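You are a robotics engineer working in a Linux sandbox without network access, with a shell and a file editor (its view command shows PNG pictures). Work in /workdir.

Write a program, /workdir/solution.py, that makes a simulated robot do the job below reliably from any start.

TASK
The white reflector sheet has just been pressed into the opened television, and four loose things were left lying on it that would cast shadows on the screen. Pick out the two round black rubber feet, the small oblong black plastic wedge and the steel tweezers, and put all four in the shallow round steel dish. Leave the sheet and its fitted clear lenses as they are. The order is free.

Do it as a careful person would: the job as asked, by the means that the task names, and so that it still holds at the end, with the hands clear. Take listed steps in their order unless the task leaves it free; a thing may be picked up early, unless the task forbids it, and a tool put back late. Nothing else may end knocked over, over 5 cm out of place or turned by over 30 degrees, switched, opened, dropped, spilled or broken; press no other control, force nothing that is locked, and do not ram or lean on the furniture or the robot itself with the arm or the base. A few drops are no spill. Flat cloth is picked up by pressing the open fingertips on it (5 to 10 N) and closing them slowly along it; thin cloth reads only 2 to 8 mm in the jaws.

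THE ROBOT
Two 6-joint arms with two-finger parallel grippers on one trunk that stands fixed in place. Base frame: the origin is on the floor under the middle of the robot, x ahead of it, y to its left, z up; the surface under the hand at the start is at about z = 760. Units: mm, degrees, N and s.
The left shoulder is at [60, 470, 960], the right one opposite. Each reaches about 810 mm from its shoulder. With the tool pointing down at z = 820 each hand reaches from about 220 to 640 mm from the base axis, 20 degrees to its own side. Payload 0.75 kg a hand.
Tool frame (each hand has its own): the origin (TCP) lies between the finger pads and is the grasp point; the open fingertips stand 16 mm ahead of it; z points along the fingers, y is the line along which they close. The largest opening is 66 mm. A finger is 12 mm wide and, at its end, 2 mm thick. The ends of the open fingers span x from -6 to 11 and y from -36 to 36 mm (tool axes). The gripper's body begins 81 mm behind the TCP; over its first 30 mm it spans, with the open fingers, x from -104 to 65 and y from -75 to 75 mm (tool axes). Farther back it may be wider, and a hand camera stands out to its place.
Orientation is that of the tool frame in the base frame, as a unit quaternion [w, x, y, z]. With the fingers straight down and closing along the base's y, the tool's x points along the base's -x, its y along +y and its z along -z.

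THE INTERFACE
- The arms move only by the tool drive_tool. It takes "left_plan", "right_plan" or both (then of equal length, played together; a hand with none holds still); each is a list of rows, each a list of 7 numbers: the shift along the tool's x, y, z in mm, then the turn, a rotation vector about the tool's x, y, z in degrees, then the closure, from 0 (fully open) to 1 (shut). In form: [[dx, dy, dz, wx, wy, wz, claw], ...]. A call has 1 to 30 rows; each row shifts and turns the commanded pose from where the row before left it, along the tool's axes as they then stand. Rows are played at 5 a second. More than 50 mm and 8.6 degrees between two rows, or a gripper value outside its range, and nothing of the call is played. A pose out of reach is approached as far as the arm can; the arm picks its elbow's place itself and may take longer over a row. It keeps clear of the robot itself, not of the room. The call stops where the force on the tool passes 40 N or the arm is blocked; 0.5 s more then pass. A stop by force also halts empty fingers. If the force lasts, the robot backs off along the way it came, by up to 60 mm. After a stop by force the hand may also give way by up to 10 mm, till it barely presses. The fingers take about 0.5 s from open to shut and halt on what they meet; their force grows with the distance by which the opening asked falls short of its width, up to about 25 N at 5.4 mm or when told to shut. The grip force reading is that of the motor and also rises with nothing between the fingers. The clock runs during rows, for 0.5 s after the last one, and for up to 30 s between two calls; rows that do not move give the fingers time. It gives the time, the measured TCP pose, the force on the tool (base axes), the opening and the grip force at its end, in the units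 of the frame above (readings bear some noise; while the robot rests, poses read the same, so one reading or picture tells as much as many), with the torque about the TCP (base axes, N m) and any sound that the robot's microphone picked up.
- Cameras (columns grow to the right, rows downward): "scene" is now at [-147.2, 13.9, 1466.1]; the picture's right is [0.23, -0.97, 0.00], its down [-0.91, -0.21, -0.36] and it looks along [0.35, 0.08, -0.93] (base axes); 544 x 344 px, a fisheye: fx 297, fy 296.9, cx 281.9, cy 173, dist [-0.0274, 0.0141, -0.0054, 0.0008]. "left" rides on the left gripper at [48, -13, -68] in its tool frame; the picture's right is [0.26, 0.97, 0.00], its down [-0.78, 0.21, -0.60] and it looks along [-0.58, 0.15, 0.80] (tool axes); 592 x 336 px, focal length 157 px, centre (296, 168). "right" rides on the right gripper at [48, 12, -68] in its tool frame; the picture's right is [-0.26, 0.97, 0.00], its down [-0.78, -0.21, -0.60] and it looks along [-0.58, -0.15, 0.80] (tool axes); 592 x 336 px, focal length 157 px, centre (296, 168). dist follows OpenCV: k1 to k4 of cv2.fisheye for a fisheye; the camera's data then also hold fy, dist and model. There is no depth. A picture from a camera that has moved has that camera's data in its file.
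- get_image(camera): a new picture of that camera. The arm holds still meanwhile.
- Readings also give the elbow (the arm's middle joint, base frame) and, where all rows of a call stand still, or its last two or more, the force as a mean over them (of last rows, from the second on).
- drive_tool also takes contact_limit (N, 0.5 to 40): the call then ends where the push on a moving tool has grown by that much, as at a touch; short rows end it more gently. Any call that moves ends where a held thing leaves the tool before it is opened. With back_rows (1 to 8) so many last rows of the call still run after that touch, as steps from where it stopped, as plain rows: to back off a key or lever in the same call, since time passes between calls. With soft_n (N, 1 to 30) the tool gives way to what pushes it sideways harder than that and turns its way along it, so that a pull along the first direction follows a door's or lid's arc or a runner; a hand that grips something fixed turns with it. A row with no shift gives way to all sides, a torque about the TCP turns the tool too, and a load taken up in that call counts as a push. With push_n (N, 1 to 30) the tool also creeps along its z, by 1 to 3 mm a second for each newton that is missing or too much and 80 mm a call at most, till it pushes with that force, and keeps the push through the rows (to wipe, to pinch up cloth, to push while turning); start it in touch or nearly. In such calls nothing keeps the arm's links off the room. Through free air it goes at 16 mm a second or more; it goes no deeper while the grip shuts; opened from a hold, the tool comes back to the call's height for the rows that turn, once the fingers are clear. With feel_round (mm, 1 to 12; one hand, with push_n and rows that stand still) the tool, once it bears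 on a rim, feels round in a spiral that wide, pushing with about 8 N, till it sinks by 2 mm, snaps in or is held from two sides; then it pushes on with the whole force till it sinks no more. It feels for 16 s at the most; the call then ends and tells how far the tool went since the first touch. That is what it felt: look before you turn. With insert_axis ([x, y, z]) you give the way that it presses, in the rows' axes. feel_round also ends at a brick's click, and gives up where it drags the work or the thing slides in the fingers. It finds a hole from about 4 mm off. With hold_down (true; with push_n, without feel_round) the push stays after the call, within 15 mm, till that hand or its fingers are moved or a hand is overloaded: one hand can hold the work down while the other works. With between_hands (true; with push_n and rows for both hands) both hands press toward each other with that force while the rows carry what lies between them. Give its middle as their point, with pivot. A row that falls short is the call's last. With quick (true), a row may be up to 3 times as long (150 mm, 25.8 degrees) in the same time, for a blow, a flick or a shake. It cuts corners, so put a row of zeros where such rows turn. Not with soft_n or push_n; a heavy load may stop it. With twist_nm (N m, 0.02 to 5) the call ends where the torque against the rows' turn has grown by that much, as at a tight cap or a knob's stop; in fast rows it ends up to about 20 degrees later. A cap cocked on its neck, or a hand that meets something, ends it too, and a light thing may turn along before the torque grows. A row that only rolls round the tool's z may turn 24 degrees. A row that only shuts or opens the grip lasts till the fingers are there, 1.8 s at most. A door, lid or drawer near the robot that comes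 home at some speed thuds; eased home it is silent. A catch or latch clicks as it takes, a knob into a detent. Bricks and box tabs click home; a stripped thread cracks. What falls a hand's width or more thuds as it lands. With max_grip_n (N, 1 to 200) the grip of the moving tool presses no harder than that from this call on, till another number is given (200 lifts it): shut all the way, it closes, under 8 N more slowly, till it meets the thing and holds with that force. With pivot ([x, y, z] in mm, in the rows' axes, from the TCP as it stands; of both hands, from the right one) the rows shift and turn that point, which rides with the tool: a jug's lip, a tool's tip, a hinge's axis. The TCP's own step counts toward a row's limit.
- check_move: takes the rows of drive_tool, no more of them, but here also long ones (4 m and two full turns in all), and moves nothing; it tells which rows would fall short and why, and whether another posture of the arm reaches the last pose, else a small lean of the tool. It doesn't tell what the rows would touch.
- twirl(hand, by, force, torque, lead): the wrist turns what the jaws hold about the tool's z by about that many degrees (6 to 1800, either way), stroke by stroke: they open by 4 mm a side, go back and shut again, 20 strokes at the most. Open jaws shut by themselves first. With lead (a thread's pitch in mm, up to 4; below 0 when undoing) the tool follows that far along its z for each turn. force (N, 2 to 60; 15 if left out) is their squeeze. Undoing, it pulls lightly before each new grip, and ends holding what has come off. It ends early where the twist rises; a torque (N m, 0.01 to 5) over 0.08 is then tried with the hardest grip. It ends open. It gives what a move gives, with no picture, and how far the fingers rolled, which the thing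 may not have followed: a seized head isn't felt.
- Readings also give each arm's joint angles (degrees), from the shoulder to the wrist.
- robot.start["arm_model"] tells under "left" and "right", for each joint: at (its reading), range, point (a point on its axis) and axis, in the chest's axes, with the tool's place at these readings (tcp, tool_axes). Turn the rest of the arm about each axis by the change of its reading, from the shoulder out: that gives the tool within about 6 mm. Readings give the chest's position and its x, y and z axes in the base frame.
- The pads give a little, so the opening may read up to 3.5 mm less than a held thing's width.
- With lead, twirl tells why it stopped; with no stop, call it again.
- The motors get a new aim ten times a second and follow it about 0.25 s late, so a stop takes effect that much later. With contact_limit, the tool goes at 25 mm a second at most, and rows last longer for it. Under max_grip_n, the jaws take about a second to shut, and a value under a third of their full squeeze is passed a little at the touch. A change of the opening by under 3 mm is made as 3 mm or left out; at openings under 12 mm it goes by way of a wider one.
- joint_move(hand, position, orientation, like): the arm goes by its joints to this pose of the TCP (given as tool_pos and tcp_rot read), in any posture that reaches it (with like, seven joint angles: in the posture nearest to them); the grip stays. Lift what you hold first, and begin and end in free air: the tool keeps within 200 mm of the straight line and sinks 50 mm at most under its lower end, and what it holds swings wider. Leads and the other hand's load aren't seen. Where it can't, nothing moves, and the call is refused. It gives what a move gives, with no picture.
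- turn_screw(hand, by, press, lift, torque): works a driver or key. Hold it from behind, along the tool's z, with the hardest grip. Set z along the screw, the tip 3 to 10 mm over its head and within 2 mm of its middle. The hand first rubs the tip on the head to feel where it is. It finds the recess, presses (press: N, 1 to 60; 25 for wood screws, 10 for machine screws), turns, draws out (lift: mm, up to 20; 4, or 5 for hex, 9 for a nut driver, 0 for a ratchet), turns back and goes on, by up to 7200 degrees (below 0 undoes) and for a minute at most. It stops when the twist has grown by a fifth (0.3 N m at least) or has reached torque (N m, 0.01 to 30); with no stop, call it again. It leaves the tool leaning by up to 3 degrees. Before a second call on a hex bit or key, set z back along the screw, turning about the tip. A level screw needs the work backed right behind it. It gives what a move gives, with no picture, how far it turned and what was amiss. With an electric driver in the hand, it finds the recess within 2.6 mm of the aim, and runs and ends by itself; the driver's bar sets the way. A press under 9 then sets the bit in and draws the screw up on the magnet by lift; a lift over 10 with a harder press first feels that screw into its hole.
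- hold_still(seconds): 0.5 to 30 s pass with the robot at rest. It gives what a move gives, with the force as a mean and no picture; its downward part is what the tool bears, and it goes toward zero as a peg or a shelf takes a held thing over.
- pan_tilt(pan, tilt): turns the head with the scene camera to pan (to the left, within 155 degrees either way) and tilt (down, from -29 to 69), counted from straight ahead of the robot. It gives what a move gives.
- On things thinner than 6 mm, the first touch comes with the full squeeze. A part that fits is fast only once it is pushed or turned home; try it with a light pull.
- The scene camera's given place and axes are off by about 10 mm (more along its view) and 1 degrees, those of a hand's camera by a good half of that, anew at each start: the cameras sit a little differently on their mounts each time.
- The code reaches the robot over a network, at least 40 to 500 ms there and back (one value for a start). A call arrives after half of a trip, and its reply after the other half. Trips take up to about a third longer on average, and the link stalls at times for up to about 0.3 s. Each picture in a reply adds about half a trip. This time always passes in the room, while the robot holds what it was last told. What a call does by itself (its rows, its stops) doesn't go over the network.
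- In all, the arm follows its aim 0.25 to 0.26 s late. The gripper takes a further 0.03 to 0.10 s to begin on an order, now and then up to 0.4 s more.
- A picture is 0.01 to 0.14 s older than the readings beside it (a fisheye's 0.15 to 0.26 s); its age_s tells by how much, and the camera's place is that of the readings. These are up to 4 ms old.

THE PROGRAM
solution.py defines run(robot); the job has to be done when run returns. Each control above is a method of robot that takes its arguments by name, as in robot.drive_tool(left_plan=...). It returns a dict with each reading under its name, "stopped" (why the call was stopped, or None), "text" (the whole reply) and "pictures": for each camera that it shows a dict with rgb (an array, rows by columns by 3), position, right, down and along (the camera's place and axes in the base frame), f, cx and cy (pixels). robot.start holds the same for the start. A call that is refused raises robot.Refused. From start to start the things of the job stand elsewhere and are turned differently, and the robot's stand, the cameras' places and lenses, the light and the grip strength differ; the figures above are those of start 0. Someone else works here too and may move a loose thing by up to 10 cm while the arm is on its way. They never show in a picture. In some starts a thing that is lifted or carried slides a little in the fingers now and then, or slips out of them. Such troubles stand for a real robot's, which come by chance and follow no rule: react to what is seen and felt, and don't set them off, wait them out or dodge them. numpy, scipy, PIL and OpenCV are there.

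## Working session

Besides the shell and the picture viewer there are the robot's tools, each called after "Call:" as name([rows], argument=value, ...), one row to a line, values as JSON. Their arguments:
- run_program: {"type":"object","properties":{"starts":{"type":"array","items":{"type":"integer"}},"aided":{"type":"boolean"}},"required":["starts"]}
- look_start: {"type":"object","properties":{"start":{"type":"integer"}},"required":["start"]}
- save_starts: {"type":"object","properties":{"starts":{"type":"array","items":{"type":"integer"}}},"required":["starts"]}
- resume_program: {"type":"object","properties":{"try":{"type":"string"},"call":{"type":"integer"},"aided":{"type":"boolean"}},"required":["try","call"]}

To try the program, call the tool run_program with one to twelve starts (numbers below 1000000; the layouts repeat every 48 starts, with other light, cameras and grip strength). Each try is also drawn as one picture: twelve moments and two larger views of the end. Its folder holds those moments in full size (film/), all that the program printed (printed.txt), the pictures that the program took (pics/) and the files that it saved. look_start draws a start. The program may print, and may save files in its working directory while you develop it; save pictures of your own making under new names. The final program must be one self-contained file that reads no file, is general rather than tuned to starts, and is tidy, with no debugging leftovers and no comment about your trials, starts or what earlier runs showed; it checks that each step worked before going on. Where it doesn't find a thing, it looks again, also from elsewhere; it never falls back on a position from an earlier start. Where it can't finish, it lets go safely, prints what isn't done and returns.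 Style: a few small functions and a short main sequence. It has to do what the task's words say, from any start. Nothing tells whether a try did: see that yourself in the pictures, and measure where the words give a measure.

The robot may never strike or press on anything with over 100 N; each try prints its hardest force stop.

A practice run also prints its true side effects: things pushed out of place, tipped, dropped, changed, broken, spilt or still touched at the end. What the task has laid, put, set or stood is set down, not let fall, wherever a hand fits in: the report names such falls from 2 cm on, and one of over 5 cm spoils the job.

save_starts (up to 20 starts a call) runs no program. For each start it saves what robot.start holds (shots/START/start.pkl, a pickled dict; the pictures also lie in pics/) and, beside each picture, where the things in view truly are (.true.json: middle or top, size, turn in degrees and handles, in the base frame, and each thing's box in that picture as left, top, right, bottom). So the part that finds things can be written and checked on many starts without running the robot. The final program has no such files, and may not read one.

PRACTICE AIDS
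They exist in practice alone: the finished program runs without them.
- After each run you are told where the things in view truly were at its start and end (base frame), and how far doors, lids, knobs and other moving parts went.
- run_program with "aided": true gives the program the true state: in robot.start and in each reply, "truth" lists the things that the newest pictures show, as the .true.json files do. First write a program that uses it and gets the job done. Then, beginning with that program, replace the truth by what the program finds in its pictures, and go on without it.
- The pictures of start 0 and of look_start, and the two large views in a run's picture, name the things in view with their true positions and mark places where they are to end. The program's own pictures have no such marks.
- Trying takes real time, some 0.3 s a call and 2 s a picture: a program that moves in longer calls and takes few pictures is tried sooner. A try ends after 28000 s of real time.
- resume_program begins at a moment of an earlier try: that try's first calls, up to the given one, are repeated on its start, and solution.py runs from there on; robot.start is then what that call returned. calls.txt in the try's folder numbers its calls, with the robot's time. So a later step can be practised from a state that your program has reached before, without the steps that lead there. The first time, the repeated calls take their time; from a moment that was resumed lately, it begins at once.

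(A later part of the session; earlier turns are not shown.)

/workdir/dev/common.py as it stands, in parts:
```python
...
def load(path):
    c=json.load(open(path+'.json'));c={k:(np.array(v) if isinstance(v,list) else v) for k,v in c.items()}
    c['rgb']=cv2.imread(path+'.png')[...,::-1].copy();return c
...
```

```bash
cd /workdir/dev; cat p2.py; cat shim.py build.sh
```

```text
class Survey:
    """What the head camera shows: the things on the sheet, the free room there, and the dish."""

    def __init__(self, picture, shift):
        self.view = View(picture, picture["position"] + [*shift, 0])
        image, self.grid = self.view.from_above((450, 110), 330, SHEET_Z + HALF_HEIGHT)
        contrast = contrast_to_sheet(image)
        self.to_edge = ndimage.distance_transform_edt(contrast < 1)
        self.to_mark = ndimage.distance_transform_edt(contrast < 0.09)
        self.things = [thing for thing in blobs(contrast, self.grid) if self.at(self.to_edge, thing.xy) > 20]
        score, dish, _ = find_dish(self.view, (450, -280), 260, [TABLE_Z], step=2)
        self.dish = dish if score > 0.4 else None

    def at(self, chart, xy):
        return ndimage.map_coordinates(chart, np.moveaxis([xy - self.grid[0, 0]], -1, 0), order=0)[0]


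# ---------------------------------------------------------------- one arm

class Setback(Exception):
    """A step did not work; the robot looks anew and tries again."""


class Hand:
    """An arm whose soft joints and skewed readings are made good by feedback and by its camera."""

    def __init__(self, robot, name):
        self.robot, self.name, self.shoulder = robot, name, np.array(SHOULDERS[name])
        self.read(robot.start)
        self.aim, self.aim_axes, self.opening = self.tcp, self.read_axes, FULL_OPENING
        self.tilt, self.mount_error, self.sheet_z = np.zeros(3), np.zeros(3), SHEET_Z
        self.calibrated, self.held, self.taken = False, None, None

    def read(self, reply):
        w, x, y, z = reply[f"{self.name}_tcp_rot"]
        self.read_axes = Rotation.from_quat([x, y, z, w]).as_matrix()
        self.tcp = np.array(reply[f"{self.name}_tool_pos"], float)
        self.gap, self.load = reply[f"{self.name}_finger_gap"], reply[f"{self.name}_force"][2]

    def bearing(self, point):
        return heading_of(np.subtract(point[:2], self.shoulder[:2]))

    def skew(self, point):
        """The turn from read to true axes; it swings round with the arm."""
        return turned(turned([0, 0, self.bearing(point)]) @ self.tilt)

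    def locate(self, tool_point):
        return self.tcp + self.skew(self.tcp) @ self.read_axes @ tool_point

    def tips_z(self):
        return min(self.locate([x, 0, 16])[2] for x in (-6, 6))

    def lean_for(self, xy, heading):
        """The least lean at which the hand reaches xy on the sheet; both may be arrays."""
        needed = np.full(np.shape(xy)[:-1], 90.0)
        for lean in range(MOST_LEAN + 10, -1, -1):
            out = distance(xy - WRIST * np.sin(np.radians(lean)) * unit(heading), self.shoulder[:2])
            up = SHEET_Z + WRIST * np.cos(np.radians(lean)) - self.shoulder[2]
            needed = np.where(np.hypot(out, up) <= REACH, lean, needed)
        return needed

    def drive(self, tcp, axes, pace=40, rests=1, **options):
        """Take the commanded pose straight to this one."""
        turn = Rotation.from_matrix(self.aim_axes.T @ axes).as_rotvec(degrees=True)
        count = int(max(distance(tcp, self.aim) / pace, np.linalg.norm(turn) / 8)) + 1
        claw = 1 - self.opening / FULL_OPENING
        rows = [[*(tcp - self.aim) @ self.aim_axes @ turned(turn * k / count) / count, *turn / count, claw]
                for k in range(count)] + [[0] * 6 + [claw]] * rests
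        reply = self.robot.drive_tool(**{f"{self.name}_plan": np.array(rows).tolist()}, **options)
        self.read(reply)
        self.aim, self.aim_axes = (self.tcp, self.read_axes) if reply["stopped"] else (tcp, axes)
        return reply["stopped"]

    def go(self, grasp, z, pace=40):
        """Move the grip through free air to the level z over a grasp."""
        axes = tool_axes(grasp.heading, grasp.lean)
        tcp = np.array([*grasp.xy, z]) - axes @ GRIP
        stopped = self.drive(tcp, self.skew(tcp).T @ axes, pace)
        if stopped:
            raise Setback(f"the {self.name} arm stopped: {stopped}")

    def lower(self, grasp, level):
        """Step down till the fingertips are at a level or bear on something, steering over the grasp."""
        wanted = self.skew(self.tcp).T @ tool_axes(grasp.heading, grasp.lean)
        while self.tips_z() > level + 1:
            aside = np.clip(0.8 * (grasp.xy - self.locate(GRIP)[:2]), -12, 12)
            xy = np.clip(self.aim[:2] + aside, self.tcp[:2] - 30, self.tcp[:2] + 30)
            z = self.aim[2] - np.clip(0.6 * (self.tips_z() - level), 3, 25)
            turn = Rotation.from_matrix(wanted @ self.read_axes.T).as_rotvec(degrees=True)
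            stopped = self.drive(np.array([*xy, z]), turned(np.clip(turn / 2, -4, 4)) @ self.aim_axes, rests=0)
            if stopped:
                raise Setback(f"the {self.name} arm stopped: {stopped}")
            if self.tcp[2] - self.aim[2] > TRAIL + (6 if self.tips_z() < level + 12 else 14):
                return

    def touch(self, lowest):
        """Creep straight down to a light touch and take the load off again. False if none came."""
        before = (np.inf, 0)
        for _ in range(15):
            self.drive(self.aim, self.aim_axes, rests=5, push_n=2, insert_axis=(-self.aim_axes[2]).tolist())
            self.aim = np.array([*self.aim[:2], self.tcp[2] - TRAIL - 3])
            if self.tips_z() < lowest:
                break
            if before[0] - self.tcp[2] < 1 and self.load - before[1] < 1.5:
                self.drive(self.aim + [0, 0, 3], self.aim_axes, rests=0)
                return True
            before = (self.tcp[2], self.load)
        return False

    def rise(self, z):
        """Lift the fingertips to the level z. The shoulder leads, or the wrist would drag them inward."""
        if self.tips_z() < z - 5 and self.load > 0:
            swing = turned([*3.5 * unit(self.bearing(self.tcp) - 90), 0])
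            self.drive(self.shoulder + swing @ (self.aim - self.shoulder), swing @ self.aim_axes, rests=0)
        for _ in range(4):
            if self.tips_z() < z - 5:
                self.drive(self.aim + [0, 0, z - self.tips_z()], self.aim_axes, pace=20)

    def fingers(self, opening):
        self.opening = opening
        self.drive(self.aim, self.aim_axes, rests=3)

    def park(self):
        self.rise(self.sheet_z + CARRY - 10)
        self.opening = FULL_OPENING
        *xy, z = PARKS[self.name]
        if distance(self.locate(GRIP), PARKS[self.name]) > 40:
            self.go(Grasp(xy, self.bearing(xy), 0), z)

    def look(self):
        return self.corrected(self.robot.get_image(camera=self.name)["pictures"][self.name], self.tcp, self.read_axes)

    def corrected(self, picture, tcp, read_axes):
        given, skew = View(picture), self.skew(tcp)
        return View(picture, tcp + skew @ (given.position + read_axes @ self.mount_error - tcp), skew @ given.axes)

    def calibrate(self, xy):
        """Look at the sheet round xy from several places; learn the camera's seat and the hand's skew."""
        heading, shots = self.bearing(xy), []
        ahead, left = unit(heading), unit(heading + 90)
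        for offset, height in ((-10 * ahead, 145), (-35 * ahead + 40 * left, 100), (-35 * ahead - 40 * left, 100),
                               (-75 * ahead, 100), (-20 * ahead, 70)):
            self.go(Grasp(xy + offset, heading, self.lean_for(xy + offset + 15 * ahead, heading)), SHEET_Z + height)
            shots.append((self.look().picture, self.tcp, self.read_axes))
        corners = fingertip_corners([shot[0] for shot in shots])
        given, tips = View(shots[-1][0]), self.tcp + FINGERTIPS @ self.read_axes.T
        seat = least_squares(lambda error: (given.pixels(tips - self.read_axes @ error) - corners).ravel(), np.zeros(3))
        if np.abs(seat.fun).max() > 3 or np.linalg.norm(seat.x) > 25:
            raise Setback(f"the {self.name} camera does not show the fingertips")
        self.mount_error, self.tilt = seat.x, np.zeros(3)
        tilt, sheet_z, agreeing = fit_tilt([self.corrected(*shot) for shot in shots], [shot[1] for shot in shots])
        if agreeing < 10:
            raise Setback(f"the {self.name} camera shows too little of the sheet")
        self.tilt, self.sheet_z, self.calibrated = turned([0, 0, -heading]) @ tilt, sheet_z, True
        return things_on_sheet(self.corrected(*shots[0]), xy, 170, sheet_z)


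# ---------------------------------------------------------------- planning

def grasp_for(hand, thing, others=(), least_lean=0):
    """The grasp that needs least lean and keeps the fingers off the other things."""
    bearing = hand.bearing(thing.xy)
    turns = [0, -20, 20, -40, 40, -60, 60] if thing.heading is None else [wrapped(thing.heading - bearing, 180)]
    options = []
    for turn in turns:
        xy = thing.xy - KINDS[thing.kind].held_behind * unit(bearing + turn)
        lean = float(hand.lean_for(xy, bearing + turn))
        fingers = xy + np.outer([-20, 20], unit(bearing + turn + 90))
        room = min([distance(fingers, other.xy).min() for other in others] + [25])
        options.append((lean + 0.1 * abs(turn) - 4 * room, Grasp(xy, bearing + turn, max(lean, least_lean))))
    return min(options, key=lambda option: option[0])[1]


def relay_spot(left, right, thing, survey):
    """Where and how the left hand should lay a thing on the free, flat sheet for the right one."""
    kind, spots, best = KINDS[thing.kind], survey.grid[::6, ::6].reshape(-1, 2), (np.inf, None)
    for heading in range(-30, 41, 10):
        ends = spots + np.linspace(-0.5, 0.5, 11)[:, None, None] * (kind.length - kind.width) * unit(heading)
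        free = ((survey.at(survey.to_edge, ends) > 83) & (survey.at(survey.to_mark, ends) > 20)).all(0)
        xy = spots[free & (survey.at(survey.to_mark, spots) > 30)] - kind.held_behind * unit(heading)
        taken = heading if thing.heading is not None else heading_of((xy - right.shoulder[:2]).T)
        put, pick = left.lean_for(xy, heading), right.lean_for(xy, taken)
        cost = np.maximum(put, pick) + 0.3 * (put + pick) + 0.02 * distance(xy, thing.xy) + 0.02 * abs(heading + 20)
        if len(xy) and cost.min() < best[0]:
            best = cost.min(), (Grasp(xy[cost.argmin()], heading, put[cost.argmin()]), pick[cost.argmin()])
    return best[1] or (None, np.inf)


def shift_between(listed, seen):
    """The shift that lays the most things of one list onto their like in the other."""
    def misfit(shift):
        return 0.05 * np.linalg.norm(shift) + sum(
            min([distance(a.xy + shift, b.xy) for b in seen if a.kind == b.kind] + [15]) for a in listed)

    shifts = [b.xy - a.xy for a in listed for b in seen if a.kind == b.kind and distance(a.xy, b.xy) < 70]
    return min(shifts, key=misfit, default=np.zeros(2))


# ---------------------------------------------------------------- handling

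def sight(hand, thing, within):
    """The thing as the hand's camera now shows it, and the others round it."""
    seen = things_on_sheet(hand.look(), thing.xy, 130, hand.sheet_z)
    like = [other for other in seen if other.kind == thing.kind and distance(other.xy, thing.xy) < within]
    if not like:
        raise Setback(f"the {thing.kind} is not where it was")
    found = min(like, key=lambda other: distance(other.xy, thing.xy))
    return found, [other for other in seen if other is not found]


def check_hold(hand):
    if not 0.5 * KINDS[hand.held].width < hand.gap < KINDS[hand.held].width + 3:
        raise Setback(f"the {hand.held} is not in the {hand.name} hand {hand.gap}")


def follow(hand, thing, grasp):
    """The thing and its grasp, corrected by a picture from close by."""
    thing, _ = sight(hand, thing, 15)
    heading = grasp.heading + (0 if thing.heading is None else wrapped(thing.heading - grasp.heading, 180))
    return thing, Grasp(thing.xy - KINDS[thing.kind].held_behind * unit(heading), heading, grasp.lean)


def straddle(hand, thing, grasp):
    """Bring the fingertips onto the sheet on either side of the thing."""
    for _ in range(4):
        hand.lower(grasp, hand.sheet_z + 18)
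        thing, grasp = follow(hand, thing, grasp)
        hand.lower(grasp, hand.sheet_z + 11)
        if not hand.touch(hand.sheet_z - 15):
            raise Setback(f"no sheet was felt beside the {thing.kind}")
        hand.sheet_z = hand.tips_z()
        thing, grasp = follow(hand, thing, grasp)
        ahead, aside = unit(grasp.heading + np.array([0, 90])) @ (grasp.xy - hand.locate(GRIP)[:2])
        if abs(ahead) < 0.2 * min(KINDS[thing.kind].length, 50) and abs(aside) < 6:
            return grasp
        hand.rise(hand.sheet_z + 35)
    raise Setback(f"the fingers did not come round the {thing.kind}")


def pick(hand, thing, least_lean=0):
    """Home in on a thing, take it and lift it."""
    hand.go(grasp_for(hand, thing, least_lean=least_lean), hand.sheet_z + CARRY + 20)
    thing, others = sight(hand, thing, 45)
    grasp = grasp_for(hand, thing, others, least_lean)
    if grasp.lean > MOST_LEAN:
        raise Setback(f"the {thing.kind} is out of the {hand.name} hand's reach")
    hand.go(grasp, hand.sheet_z + 60)
    thing, grasp = follow(hand, thing, grasp)
    hand.opening = KINDS[thing.kind].width + 22
    hand.held, hand.taken = thing.kind, straddle(hand, thing, grasp)
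    hand.fingers(0)
    check_hold(hand)
    hand.rise(hand.sheet_z + CARRY)
    check_hold(hand)


def set_down(hand, grasp, level):
    """Lower the held thing till it rests at about that level."""
    hand.lower(grasp, level + 12)
    felt = hand.touch(level - 15)
    check_hold(hand)
    if not felt or hand.tips_z() > level + 18:
        raise Setback(f"the {hand.held} did not come to rest where it should")


def let_go(hand):
    hand.fingers(hand.gap + 10)
    hand.held = None
    hand.rise(hand.sheet_z + CARRY)
    hand.look()


def lay_on_sheet(hand, grasp):
    hand.go(grasp, hand.sheet_z + CARRY, pace=30)
    check_hold(hand)
    if hand.held == "tweezers":     # their points would pierce the sheet if pressed on it
        hand.lower(grasp._replace(lean=grasp.lean + 2), hand.sheet_z + 9)
    else:
        set_down(hand, grasp, hand.sheet_z)
    let_go(hand)


def put_back(hand):
    """Empty the hand safely: what it still holds goes back to where it was taken."""
    if hand.held and hand.gap > 2:
        if distance(hand.locate(GRIP), [*hand.taken.xy, hand.sheet_z]) < 20:
            return let_go(hand)
        hand.rise(hand.sheet_z + CARRY)
        lay_on_sheet(hand, hand.taken)
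    hand.held = None


def sight_dish(hand, near, within):
    """The dish's middle and the level of its floor as the hand's camera now shows them, or None."""
    table_z = hand.sheet_z - SHEET_Z + TABLE_Z
    score, middle, z = find_dish(hand.look(), near, within + 55, table_z + np.arange(-9, 10, 3))
    print("dish", round(score, 2), middle, z - table_z)
    return (middle, z + DISH_FLOOR[1]) if score > 0.35 and distance(middle, near) < within else None


def hover_over_dish(hand, near):
    """Carry the held thing to the dish, looking for it from several places if need be."""
    for offset in (0, 70, -70, 0):
        heading = hand.bearing(near)
        xy = near + offset * unit(heading)
        hand.go(Grasp(xy, heading, min(hand.lean_for(xy, heading), MOST_LEAN)), hand.sheet_z + CARRY + 15, pace=30)
        check_hold(hand)
        dish = sight_dish(hand, near, 140)
        if dish:
            return dish
    raise Setback("the dish is not where it was")


def put_in_dish(hand, near, count):
    kind = hand.held
    ahead, left = KINDS[kind].places[min(count, len(KINDS[kind].places) - 1)]
    slope = 16 if kind == "tweezers" else 0
    for _ in range(3):
        near, floor = hover_over_dish(hand, near)
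        heading = hand.bearing(near)
        xy = near + ahead * unit(heading) + left * unit(heading + 90)
        grasp = Grasp(xy, heading, max(hand.taken.lean + slope, hand.lean_for(xy, heading)))
        hand.go(grasp, hand.sheet_z + CARRY, pace=30)
        hand.lower(grasp, floor + 42)
        if sight_dish(hand, near, 10):
            set_down(hand, grasp, floor + 45 * np.sin(np.radians(slope)))
            return let_go(hand)
        hand.rise(hand.sheet_z + CARRY)
    raise Setback(f"the {kind} did not come down in the dish")


# ---------------------------------------------------------------- the job

class Job:
    def __init__(self, robot):
        self.robot, self.left, self.right = robot, Hand(robot, "left"), Hand(robot, "right")
        self.shift, self.placed = np.zeros(2), []
        robot.pan_tilt(pan=-5, tilt=55)

    def survey(self):
        self.left.park()
        self.right.park()
        return Survey(self.robot.get_image(camera="scene")["pictures"]["scene"], self.shift)

    def step(self, survey):
        left, right = self.left, self.right
        thing = min(survey.things, key=lambda t: (t.kind == "tweezers", distance(t.xy, right.shoulder[:2])))
        if not right.calibrated:
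            self.shift = shift_between(survey.things, right.calibrate(thing.xy))
            return
        lean = grasp_for(right, thing).lean
        spot, lean_there = relay_spot(left, right, thing, survey) if lean > EASY_LEAN else (None, lean)
        if lean_there < lean - 5:
            if not left.calibrated:
                left.calibrate(thing.xy)
            pick(left, thing, spot.lean)
            lay_on_sheet(left, spot._replace(lean=left.taken.lean))
        else:
            pick(right, thing)
            put_in_dish(right, survey.dish, self.placed.count(thing.kind))
            self.placed.append(thing.kind)


def run(robot):
    job = Job(robot)
    for _ in range(14):
        survey = job.survey()
        if not survey.things:
            break
        try:
            job.step(survey)
        except Setback as setback:
            print(setback)
            put_back(job.left)
            put_back(job.right)
    print(job.placed)


# ---- development logging
import pickle, sys
_run = run
LOG = []
class Spy:
    def __init__(s, robot):
        s.r = robot; s.start = robot.start; s.Refused = robot.Refused
    def __getattr__(s, name):
        def call(**kw):
            r = getattr(s.r, name)(**kw)
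            f, stack, hand = sys._getframe(1), [], None
            while f and f.f_code.co_name != 'run':
                stack.append(f.f_code.co_name)
                if hand is None and isinstance(f.f_locals.get('self'), Hand): hand = f.f_locals['self']
                f = f.f_back
            state = hand and {k: v for k, v in vars(hand).items() if k not in ('robot', 'taken')}
            LOG.append((name, stack[::-1], kw, r, state))
            return r
        return call
def run(robot):
    try: _run(Spy(robot))
    finally: pickle.dump((robot.start, LOG), open('log.pkl', 'wb'))
cd /workdir; cat dev/p1.py dev/p2.py > dev/full.py
if [ "$1" = final ]; then cp dev/full.py solution.py; else cat dev/full.py dev/shim.py > solution.py; fi
python3 -c "import ast;ast.parse(open('/workdir/solution.py').read())"
```

```bash
cd /workdir; ls runs/ | tail -30; ls runs/018_start1; cat dev/lg.py dev/mp.py dev/t_surveys.py dev/t_dish.py
```

```text
006_start0
007_start0
007_start1
007_start14
007_start2
007_start3
007_start4
008_start14
009_start14
010_start14
011_start14
012_start14
013_start14
014_start14
015_start14
016_start14
017_start0
017_start1
017_start14
017_start2
018_start1
018_start14
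018_start2
018_start3
018_start4
018_start5
019_start1
019_start2
019_start3
019_start5
calls.txt
film
film.png
log.pkl
pics
printed.txt
solution.py
import sys,pickle,numpy as np
sys.path.insert(0,'dev')
from scipy.spatial.transform import Rotation as Rot
np.set_printoptions(precision=1,suppress=True,linewidth=250)
SH={'black plastic wedge':'W','rubber foot':'F','steel tweezers':'T','steel screw dish':'D'}
def show(run,a=0,b=9999):
    st,L=pickle.load(open(f'runs/{run}/log.pkl','rb'))
    for i,(name,stack,kw,r,s) in enumerate(L):
        if not a<=i<=b: continue
        tag='/'.join(x for x in stack if x not in('step','drive'))
        if name=='drive_tool':
            h=s['name'];p=np.array(r[h+'_tool_pos']);rows=np.array(kw[h+'_plan'])
            nxt=next((x[4] for x in L[i+1:] if x[4] and x[4]['name']==h),s)
            q=r[h+'_tcp_rot'];R=Rot.from_quat([*q[1:],q[0]]).as_matrix()
            print(i,'%.0f'%r['time'],h[0],tag,p,'lag',p-nxt['aim'],'r',Rot.from_matrix(R@nxt['aim_axes'].T).as_rotvec(degrees=True),'F',np.array(r[h+'_force']),'g',r[h+'_finger_gap'],(r['stopped'] or '')[:50], r.get('sound') or '')
        elif name=='get_image':
            print(i,'PIC',kw['camera'],tag,s and '%.1f'%s['sheet_z'],' '.join(SH[t['name']]+str([round(x) for x in t['centre']]).replace(' ','') for t in r.get('truth',[]) if t['name'] in SH))
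        else: print(i,name,kw)
if __name__=='__main__': show(sys.argv[1],*map(int,sys.argv[2:]))
import sys,pickle,numpy as np,cv2
# mp.py run cols scale idx...
st,L=pickle.load(open(f'runs/{sys.argv[1]}/log.pkl','rb'));cols,scale=int(sys.argv[2]),float(sys.argv[3]);ims=[]
for i in map(int,sys.argv[4:]):
    im=list(L[i][3]['pictures'].values())[0]['rgb'][...,::-1];o=np.zeros((344,592,3),np.uint8);o[:im.shape[0],:im.shape[1]]=im
    o=cv2.resize(o,None,fx=scale,fy=scale,interpolation=cv2.INTER_CUBIC);cv2.putText(o,f'{i} '+'/'.join(L[i][1][1:3]),(3,14),0,.5,(0,160,0),2);ims.append(o)
while len(ims)%cols: ims.append(0*ims[0])
cv2.imwrite('dev/m.png',np.vstack([np.hstack(ims[i:i+cols]) for i in range(0,len(ims),cols)]))
import sys,pickle;sys.path.insert(0,'dev');from full import *
NAME={'black plastic wedge':'w','rubber foot':'f','steel tweezers':'t'}
for run in sys.argv[1:]:
    st,L=pickle.load(open(f'runs/{run}/log.pkl','rb'));out=[]
    for i,e in enumerate(L):
        if e[0]=='get_image' and e[2]['camera']=='scene':
            S=Survey(e[3]['pictures']['scene'],[0,0]);got=''.join(sorted(t.kind[0] for t in S.things))
            tv=[t for t in st['truth'] if t['name']=='opened television'][0]['centre']
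            true=''.join(sorted(NAME[t['name']] for t in e[3]['truth'] if t['name'] in NAME and t['centre'][1]>tv[1]-360))
            out.append(f'{i}:{got}'+('' if got==true else f'(!{true})')+('' if S.dish is not None else 'NODISH'))
    print(run,' '.join(out))
import sys,pickle;sys.path.insert(0,'dev');from p1 import *
import time
exec(open('dev/p2_old.py').read())
np.set_printoptions(precision=1,suppress=True,linewidth=200)
def view(e):
    h=Hand.__new__(Hand);vars(h).update(e[4]);return h,h.corrected(e[3]['pictures'][h.name],h.tcp,h.read_axes)
ims=[]
for run in sys.argv[1:]:
    st,L=pickle.load(open(f'runs/{run}/log.pkl','rb'))
    for i,e in enumerate(L):
        if e[0]=='get_image' and 'put_in_dish' in e[1] and 'let_go' in e[1]:
            h,v=view(e);t=time.time();d=find_dish(v,h.locate(GRIP)[:2],100,h.sheet_z-11+np.arange(-9,10,3))
            if d is None: print(run,i,None);continue
            t1=time.time();print(run,i,d.xy,'%.2f %.2f'%(black_things_in(d),tweezers_in(d)),'%.1f %.1f s'%(t1-t,time.time()-t1))
            o=cv2.resize(d.view.from_above(d.xy,90,d.floor+4)[0][...,::-1].astype(np.uint8),None,fx=1.4,fy=1.4);cv2.putText(o,run[-2:]+' %d'%i,(3,14),0,.5,(0,200,0),2);ims.append(o)
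while len(ims)%7: ims.append(0*ims[0])
cv2.imwrite('dev/m.png',np.vstack([np.hstack(ims[i:i+7]) for i in range(0,len(ims),7)]))
```

```bash
cd /workdir; python3 dev/lg.py 018_start2 | grep PIC | cut -c1-200; python3 - <<'E'
import pickle
st,L=pickle.load(open('runs/018_start2/log.pkl','rb'))
print([i for i,e in enumerate(L) if e[0]=='get_image' and e[2]['camera']=='scene'])
E
```

```text
3 PIC scene survey None W[442,-50,777] D[366,-301,774] F[450,0,776] F[450,40,775] T[439,92,773]
5 PIC right calibrate/look 772.0 W[442,-50,777] D[366,-301,774] F[450,0,776] F[450,40,775] T[439,92,773]
7 PIC right calibrate/look 772.0 W[442,-50,777] D[366,-301,774] F[450,0,776] F[450,40,775] T[439,92,773]
9 PIC right calibrate/look 772.0 W[442,-50,777] D[366,-301,774] F[450,0,776] F[450,40,775]
11 PIC right calibrate/look 772.0 W[442,-50,777] D[366,-301,774] F[450,0,776] F[450,40,775] T[439,92,773]
13 PIC right calibrate/look 772.0 W[442,-50,777] D[366,-301,774] F[450,0,776] F[450,40,775] T[439,92,773]
15 PIC scene survey None W[442,-50,777] D[366,-301,774] F[450,0,776] F[450,40,775] T[439,92,773]
17 PIC right pick/sight/look 772.7 W[442,-50,777] D[366,-301,774] F[450,0,776] F[450,40,775] T[439,92,773]
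19 PIC right pick/follow/sight/look 772.7 W[442,-50,777] D[366,-301,774] F[450,0,776] F[450,40,775] T[439,92,773]
24 PIC right pick/straddle/follow/sight/look 772.7 W[442,-50,777] D[366,-301,774] F[450,0,776] F[450,40,775] T[439,92,773]
30 PIC right pick/straddle/follow/sight/look 774.6 W[443,-49,775] D[366,-301,774] F[451,1,775] F[451,41,775] T[439,93,773]
35 PIC right put_in_dish/hover_over_dish/sight_dish/look 774.6 W[354,-302,862] D[366,-301,774] F[452,1,777] F[451,41,775] T[440,93,773]
41 PIC right put_in_dish/sight_dish/look 774.6 W[373,-321,813] D[366,-301,774] F[452,1,777] F[451,41,775] T[440,93,773]
54 PIC right put_in_dish/let_go/look 774.6 W[372,-320,770] D[367,-305,774] F[452,1,777] F[451,41,775] T[440,93,773]
56 PIC scene survey None W[372,-320,770] D[367,-305,774] F[452,1,777] F[451,41,775] T[440,93,773]
58 PIC right pick/sight/look 774.6 D[367,-305,774] F[452,1,777] F[451,41,775] T[440,93,773]
60 PIC right pick/follow/sight/look 774.6 D[367,-305,774] F[452,1,777] F[451,41,775] T[440,93,773]
65 PIC right pick/straddle/follow/sight/look 774.6 D[367,-305,774] F[452,1,776] F[451,41,775] T[440,93,773]
72 PIC right pick/straddle/follow/sight/look 776.8 D[367,-304,774] F[452,1,775] F[451,41,775] T[440,93,773]
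77 PIC right put_in_dish/hover_over_dish/sight_dish/look 776.8 W[372,-320,770] D[367,-304,774] F[356,-301,862] F[449,42,775] T[439,93,773]
83 PIC right put_in_dish/sight_dish/look 776.8 W[372,-320,770] D[367,-304,774] F[373,-289,809] F[449,42,775] T[439,93,773]
95 PIC right put_in_dish/let_go/look 776.8 W[371,-321,770] D[369,-309,774] F[374,-287,770] F[449,42,775] T[439,93,773]
97 PIC scene survey None W[371,-321,770] D[369,-309,774] F[374,-287,770] F[449,42,775] T[439,93,773]
99 PIC right pick/sight/look 776.8 D[369,-309,774] F[374,-287,770] F[449,42,775] T[439,93,773]
101 PIC right pick/follow/sight/look 776.8 D[369,-309,774] F[374,-287,770] F[449,42,775] T[439,93,773]
106 PIC right pick/straddle/follow/sight/look 776.8 D[369,-309,774] F[374,-287,770] F[449,42,775] T[439,93,773]
112 PIC right pick/straddle/follow/sight/look 778.0 D[369,-309,774] F[374,-287,770] F[450,42,775] T[440,94,773]
117 PIC right put_in_dish/hover_over_dish/sight_dish/look 778.0 W[371,-321,770] D[369,-309,774] F[374,-287,770] F[359,-309,865] T[439,93,773]
123 PIC right put_in_dish/sight_dish/look 778.0 W[371,-321,770] D[369,-309,774] F[374,-287,770] F[348,-292,808] T[439,93,773]
127 PIC right put_in_dish/hover_over_dish/sight_dish/look 778.0 W[371,-321,770] D[369,-309,774] F[374,-287,770] F[367,-309,872] T[439,93,773]
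133 PIC right put_in_dish/sight_dish/look 778.0 W[371,-321,770] D[369,-309,774] F[374,-287,770] F[348,-293,808] T[439,93,773]
137 PIC right put_in_dish/hover_over_dish/sight_dish/look 778.0 W[371,-321,770] D[369,-309,774] F[374,-287,770] F[368,-309,873] T[439,93,773]
143 PIC right put_in_dish/sight_dish/look 778.0 W[371,-321,770] D[369,-309,774] F[374,-287,770] F[347,-293,807] T[439,93,773]
158 PIC right put_back/lay_on_sheet/let_go/look 778.0 D[369,-309,774] F[374,-287,770] F[449,40,775] T[440,93,773]
160 PIC scene survey None D[369,-309,774] F[374,-287,770] F[449,40,775] T[440,93,773]
162 PIC right pick/sight/look 778.0 D[369,-309,774] F[374,-287,770] F[449,40,775] T[440,93,773]
164 PIC right pick/follow/sight/look 778.0 D[369,-309,774] F[374,-287,770] F[449,40,775] T[440,93,773]
169 PIC right pick/straddle/follow/sight/look 778.0 D[369,-309,774] F[374,-287,770] F[449,40,775] T[440,93,773]
176 PIC right pick/straddle/follow/sight/look 777.7 D[369,-309,774] F[374,-287,770] F[450,40,775] T[441,93,773]
181 PIC right put_in_dish/hover_over_dish/sight_dish/look 777.7 W[371,-321,770] D[369,-309,774] F[374,-287,770] F[358,-307,864] T[439,93,773]
187 PIC right put_in_dish/sight_dish/look 777.7 W[371,-321,770] D[369,-309,774] F[374,-287,770] F[345,-293,805] T[439,93,773]
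191 PIC right put_in_dish/hover_over_dish/sight_dish/look 777.7 W[371,-321,770] D[369,-309,774] F[374,-287,770] F[364,-311,872] T[439,93,773]
198 PIC right put_in_dish/sight_dish/look 777.7 W[371,-321,770] D[369,-309,774] F[374,-287,770] F[348,-294,805] T[439,93,773]
202 PIC right put_in_dish/hover_over_dish/sight_dish/look 777.7 W[371,-321,770] D[369,-309,774] F[374,-287,770] F[365,-312,872] T[439,93,773]
209 PIC right put_in_dish/sight_dish/look 777.7 W[371,-321,770] D[369,-309,774] F[374,-287,770] F[347,-294,803] T[439,93,773]
224 PIC right put_back/lay_on_sheet/let_go/look 777.7 D[369,-309,774] F[374,-287,770] F[451,40,775] T[441,92,773]
226 PIC scene survey None D[369,-309,774] F[374,-287,770] F[451,40,775] T[441,92,773]
228 PIC right pick/sight/look 777.7 D[369,-309,774] F[374,-287,770] F[451,40,775] T[441,92,773]
230 PIC right pick/follow/sight/look 777.7 D[369,-309,774] F[374,-287,770] F[451,40,775] T[441,92,773]
236 PIC right pick/straddle/follow/sight/look 777.7 D[369,-309,774] F[374,-287,770] F[451,40,775] T[441,92,773]
242 PIC right pick/straddle/follow/sight/look 777.8 D[369,-309,774] F[374,-287,770] F[451,41,775] T[441,92,773]
247 PIC right put_in_dish/hover_over_dish/sight_dish/look 777.8 W[371,-321,770] D[369,-309,774] F[374,-287,770] F[360,-305,862] T[441,92,773]
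253 PIC right put_in_dish/sight_dish/look 777.8 W[371,-321,770] D[369,-309,774] F[374,-287,770] F[348,-293,807] T[441,92,773]
257 PIC right put_in_dish/hover_over_dish/sight_dish/look 777.8 W[371,-321,770] D[369,-309,774] F[374,-287,770] F[366,-308,871] T[441,92,773]
263 PIC right put_in_dish/sight_dish/look 777.8 W[371,-321,770] D[369,-309,774] F[374,-287,770] F[348,-293,810] T[441,92,773]
267 PIC right put_in_dish/hover_over_dish/sight_dish/look 777.8 W[371,-321,770] D[369,-309,774] F[374,-287,770] F[366,-309,871] T[441,92,773]
274 PIC right put_in_dish/sight_dish/look 777.8 W[371,-321,770] D[369,-309,774] F[374,-287,770] F[350,-292,808] T[441,92,773]
289 PIC right put_back/lay_on_sheet/let_go/look 777.8 D[369,-309,774] F[374,-287,770] F[453,39,775] T[442,91,773]
291 PIC scene survey None D[369,-309,774] F[374,-287,770] F[453,39,775] T[442,91,773]
293 PIC right pick/sight/look 777.8 D[369,-309,774] F[374,-287,770] F[453,39,775] T[442,91,773]
295 PIC right pick/follow/sight/look 777.8 D[369,-309,774] F[374,-287,770] F[453,39,775] T[442,91,773]
299 PIC right pick/straddle/follow/sight/look 777.8 D[369,-309,774] F[374,-287,770] F[453,39,775] T[442,91,773]
306 PIC right pick/straddle/follow/sight/look 777.7 D[369,-309,774] F[374,-287,770] F[453,39,775] T[442,92,773]
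311 PIC right put_in_dish/hover_over_dish/sight_dish/look 777.7 W[371,-321,770] D[369,-309,774] F[374,-287,770] F[360,-303,859] T[441,92,773]
317 PIC right put_in_dish/sight_dish/look 777.7 W[371,-321,770] D[369,-309,774] F[374,-287,770] F[349,-292,808] T[441,92,773]
321 PIC right put_in_dish/hover_over_dish/sight_dish/look 777.7 W[371,-321,770] D[369,-309,774] F[374,-287,770] F[366,-308,868] T[441,92,773]
327 PIC right put_in_dish/sight_dish/look 777.7 W[371,-321,770] D[369,-309,774] F[374,-287,770] F[349,-293,811] T[441,92,773]
339 PIC right put_in_dish/let_go/look 777.7 W[369,-319,770] D[364,-305,774] F[374,-286,770] F[341,-291,770]
341 PIC scene survey None W[369,-319,770] D[364,-305,774] F[374,-286,770] F[341,-291,770]
343 PIC left calibrate/look 772.0 W[369,-319,770] D[364,-305,774] F[374,-286,770] F[341,-291,770] T[441,92,773]
345 PIC left calibrate/look 772.0 W[369,-319,770] D[364,-305,774] F[374,-286,770] F[341,-291,770] T[441,92,773]
347 PIC left calibrate/look 772.0 W[369,-319,770] D[364,-305,774] F[374,-286,770] F[341,-291,770] T[441,92,773]
349 PIC left calibrate/look 772.0 W[369,-319,770] D[364,-305,774] F[374,-286,770] F[341,-291,770] T[441,92,773]
351 PIC left calibrate/look 772.0 W[369,-319,770] D[364,-305,774] F[374,-286,770] F[341,-291,770] T[441,92,773]
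353 PIC left pick/sight/look 772.4 W[369,-319,770] D[364,-305,774] F[374,-286,770] F[341,-291,770] T[441,92,773]
355 PIC left pick/follow/sight/look 772.4 W[369,-319,770] D[364,-305,774] F[374,-286,770] F[341,-291,770] T[441,92,773]
359 PIC left pick/straddle/follow/sight/look 772.4 W[369,-319,770] D[364,-305,774] F[374,-286,770] F[341,-291,770] T[441,92,773]
366 PIC left pick/straddle/follow/sight/look 772.8 W[369,-319,770] D[364,-305,774] F[374,-286,770] F[341,-291,770] T[443,90,773]
378 PIC left lay_on_sheet/let_go/look 772.8 W[369,-319,770] D[364,-305,774] F[374,-286,770] F[341,-291,770] T[396,-6,774]
380 PIC scene survey None W[369,-319,770] D[364,-305,774] F[374,-286,770] F[341,-291,770] T[396,-6,774]
382 PIC right pick/sight/look 777.7 D[364,-305,774] F[341,-291,770] T[396,-6,774]
384 PIC right pick/follow/sight/look 777.7 D[364,-305,774] F[341,-291,770] T[396,-6,774]
389 PIC right pick/straddle/follow/sight/look 777.7 W[369,-319,770] D[364,-305,774] T[396,-6,774]
396 PIC right pick/straddle/follow/sight/look 775.1 W[369,-319,770] D[364,-305,774] T[397,-5,774]
401 PIC right put_in_dish/hover_over_dish/sight_dish/look 775.1 W[369,-319,770] D[364,-305,774] F[374,-286,770] F[341,-291,770] T[364,-294,862]
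407 PIC right put_in_dish/sight_dish/look 775.1 W[369,-319,770] D[364,-305,774] F[374,-286,770] F[341,-291,770] T[385,-292,816]
421 PIC right put_in_dish/let_go/look 775.1 W[370,-319,770] D[366,-305,774] F[376,-286,770] F[343,-291,770] T[385,-289,781]
423 PIC scene survey None W[371,-319,770] D[366,-305,774] F[376,-286,770] F[343,-291,770] T[385,-290,781]
[3, 15, 56, 97, 160, 226, 291, 341, 380, 423]
```

```bash
cd /workdir; python3 dev/mp.py 018_start2 2 1.3 3 423 54 421
```

```text
(no output)
```

View /workdir/dev/m.png

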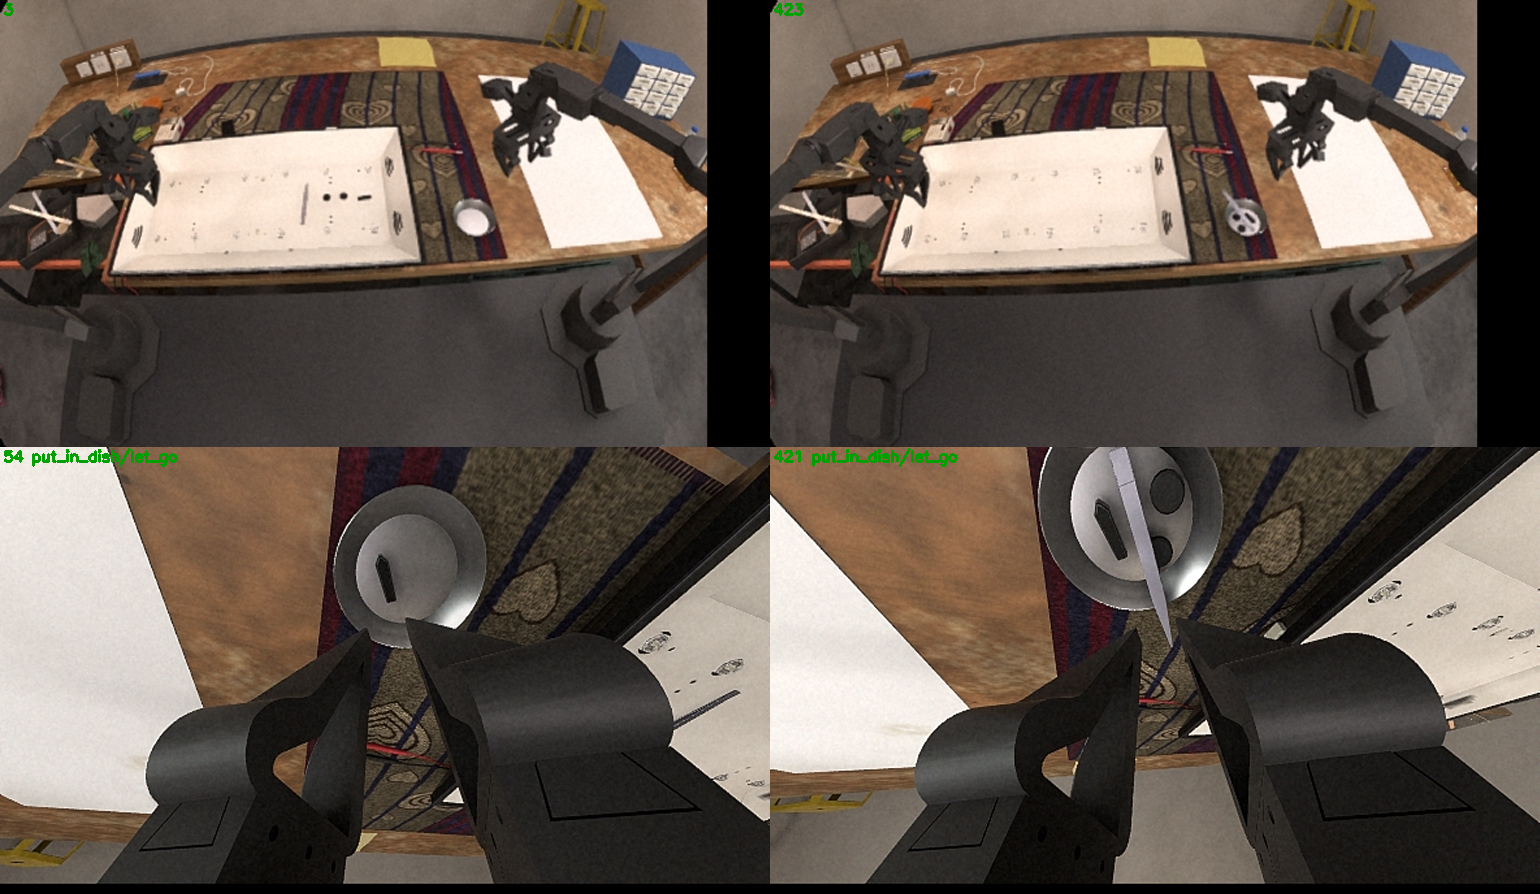

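```bash
cd /workdir; python3 dev/lg.py 018_start1 188 200 | cut -c1-220; echo; python3 dev/lg.py 018_start3 | grep -v PIC | grep -i -E "left the|slip|leav|thud" | cut -c1-250; cat runs/018_start3/printed.txt | grep -v ^dish; sed -n '/^def classify/,/^def pieces/p' dev/p1_old.py
```

```text
188 224 r pick/straddle/touch [383.5  -7.2 789.7] lag [2.  4.8 7.1] r [ 0.5 -0.8  0.2] F [ 0.  -0.2  5.5] g 31.8  
189 PIC right pick/straddle/follow/sight/look 773.7 D[430,-348,774] T[396,-19,774]
190 226 r pick/fingers [383.3  -7.7 789.6] lag [1.8 4.3 7. ] r [ 0.4 -0.5  0.1] F [-0.8 -0.1  3.8] g 9.0  
191 227 r pick/rise [384.3  -6.6 797. ] lag [ -2.8  -2.6 -20.1] r [-1.9  1.2  0.1] F [ 6.   8.4 -7.3] g 8.8  
192 229 r pick/rise [385.4  -4.5 862.5] lag [ -1.7  -0.5 -22.3] r [-2.1  1.4  0.3] F [-1.9 -1.7 -9.8] g 8.8  
193 232 r put_in_dish/hover_over_dish/go [ 421.7 -246.5  869.7] lag [0. 0. 0.] r [0. 0. 0.] F [-4.8 -3.2 -1.8] g 0.0 stopped in row 9 (right hand): the held thing left 
194 234 r survey/park/go [ 333.2 -325.9  999.5] lag [-88.5 -79.4 129.8] r [-0.2 -1.4 20.5] F [13.7  8.9  2.4] g 65.9  
195 PIC scene survey None D[430,-348,774] T[427,-207,763]

['wedge', 'foot', 'foot', 'tweezers']
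def classify(points, peak):
    """The thing that a blob of points is, by its size and darkness, or None."""
    centre = points.mean(0)
    variances, directions = np.linalg.eigh(np.cov(points.T))
    (across, along), axis = np.sqrt(np.abs(variances)), directions[:, 1]
    if 25 < along < 42 and 1.5 < across < 6.5:
        reach = (points - centre) @ axis
        return Thing("tweezers", centre + axis * (reach.max() + reach.min()) / 2, heading_of(axis))
    if peak > 0.6 and 4 < across and along < min(8.5, 1.6 * across):
        return Thing("foot", centre, None)
    if peak > 0.55 and 2.2 < across < 6 and 7.5 < along < 13:
        return Thing("wedge", centre, heading_of(axis))


def pieces(mask):
```

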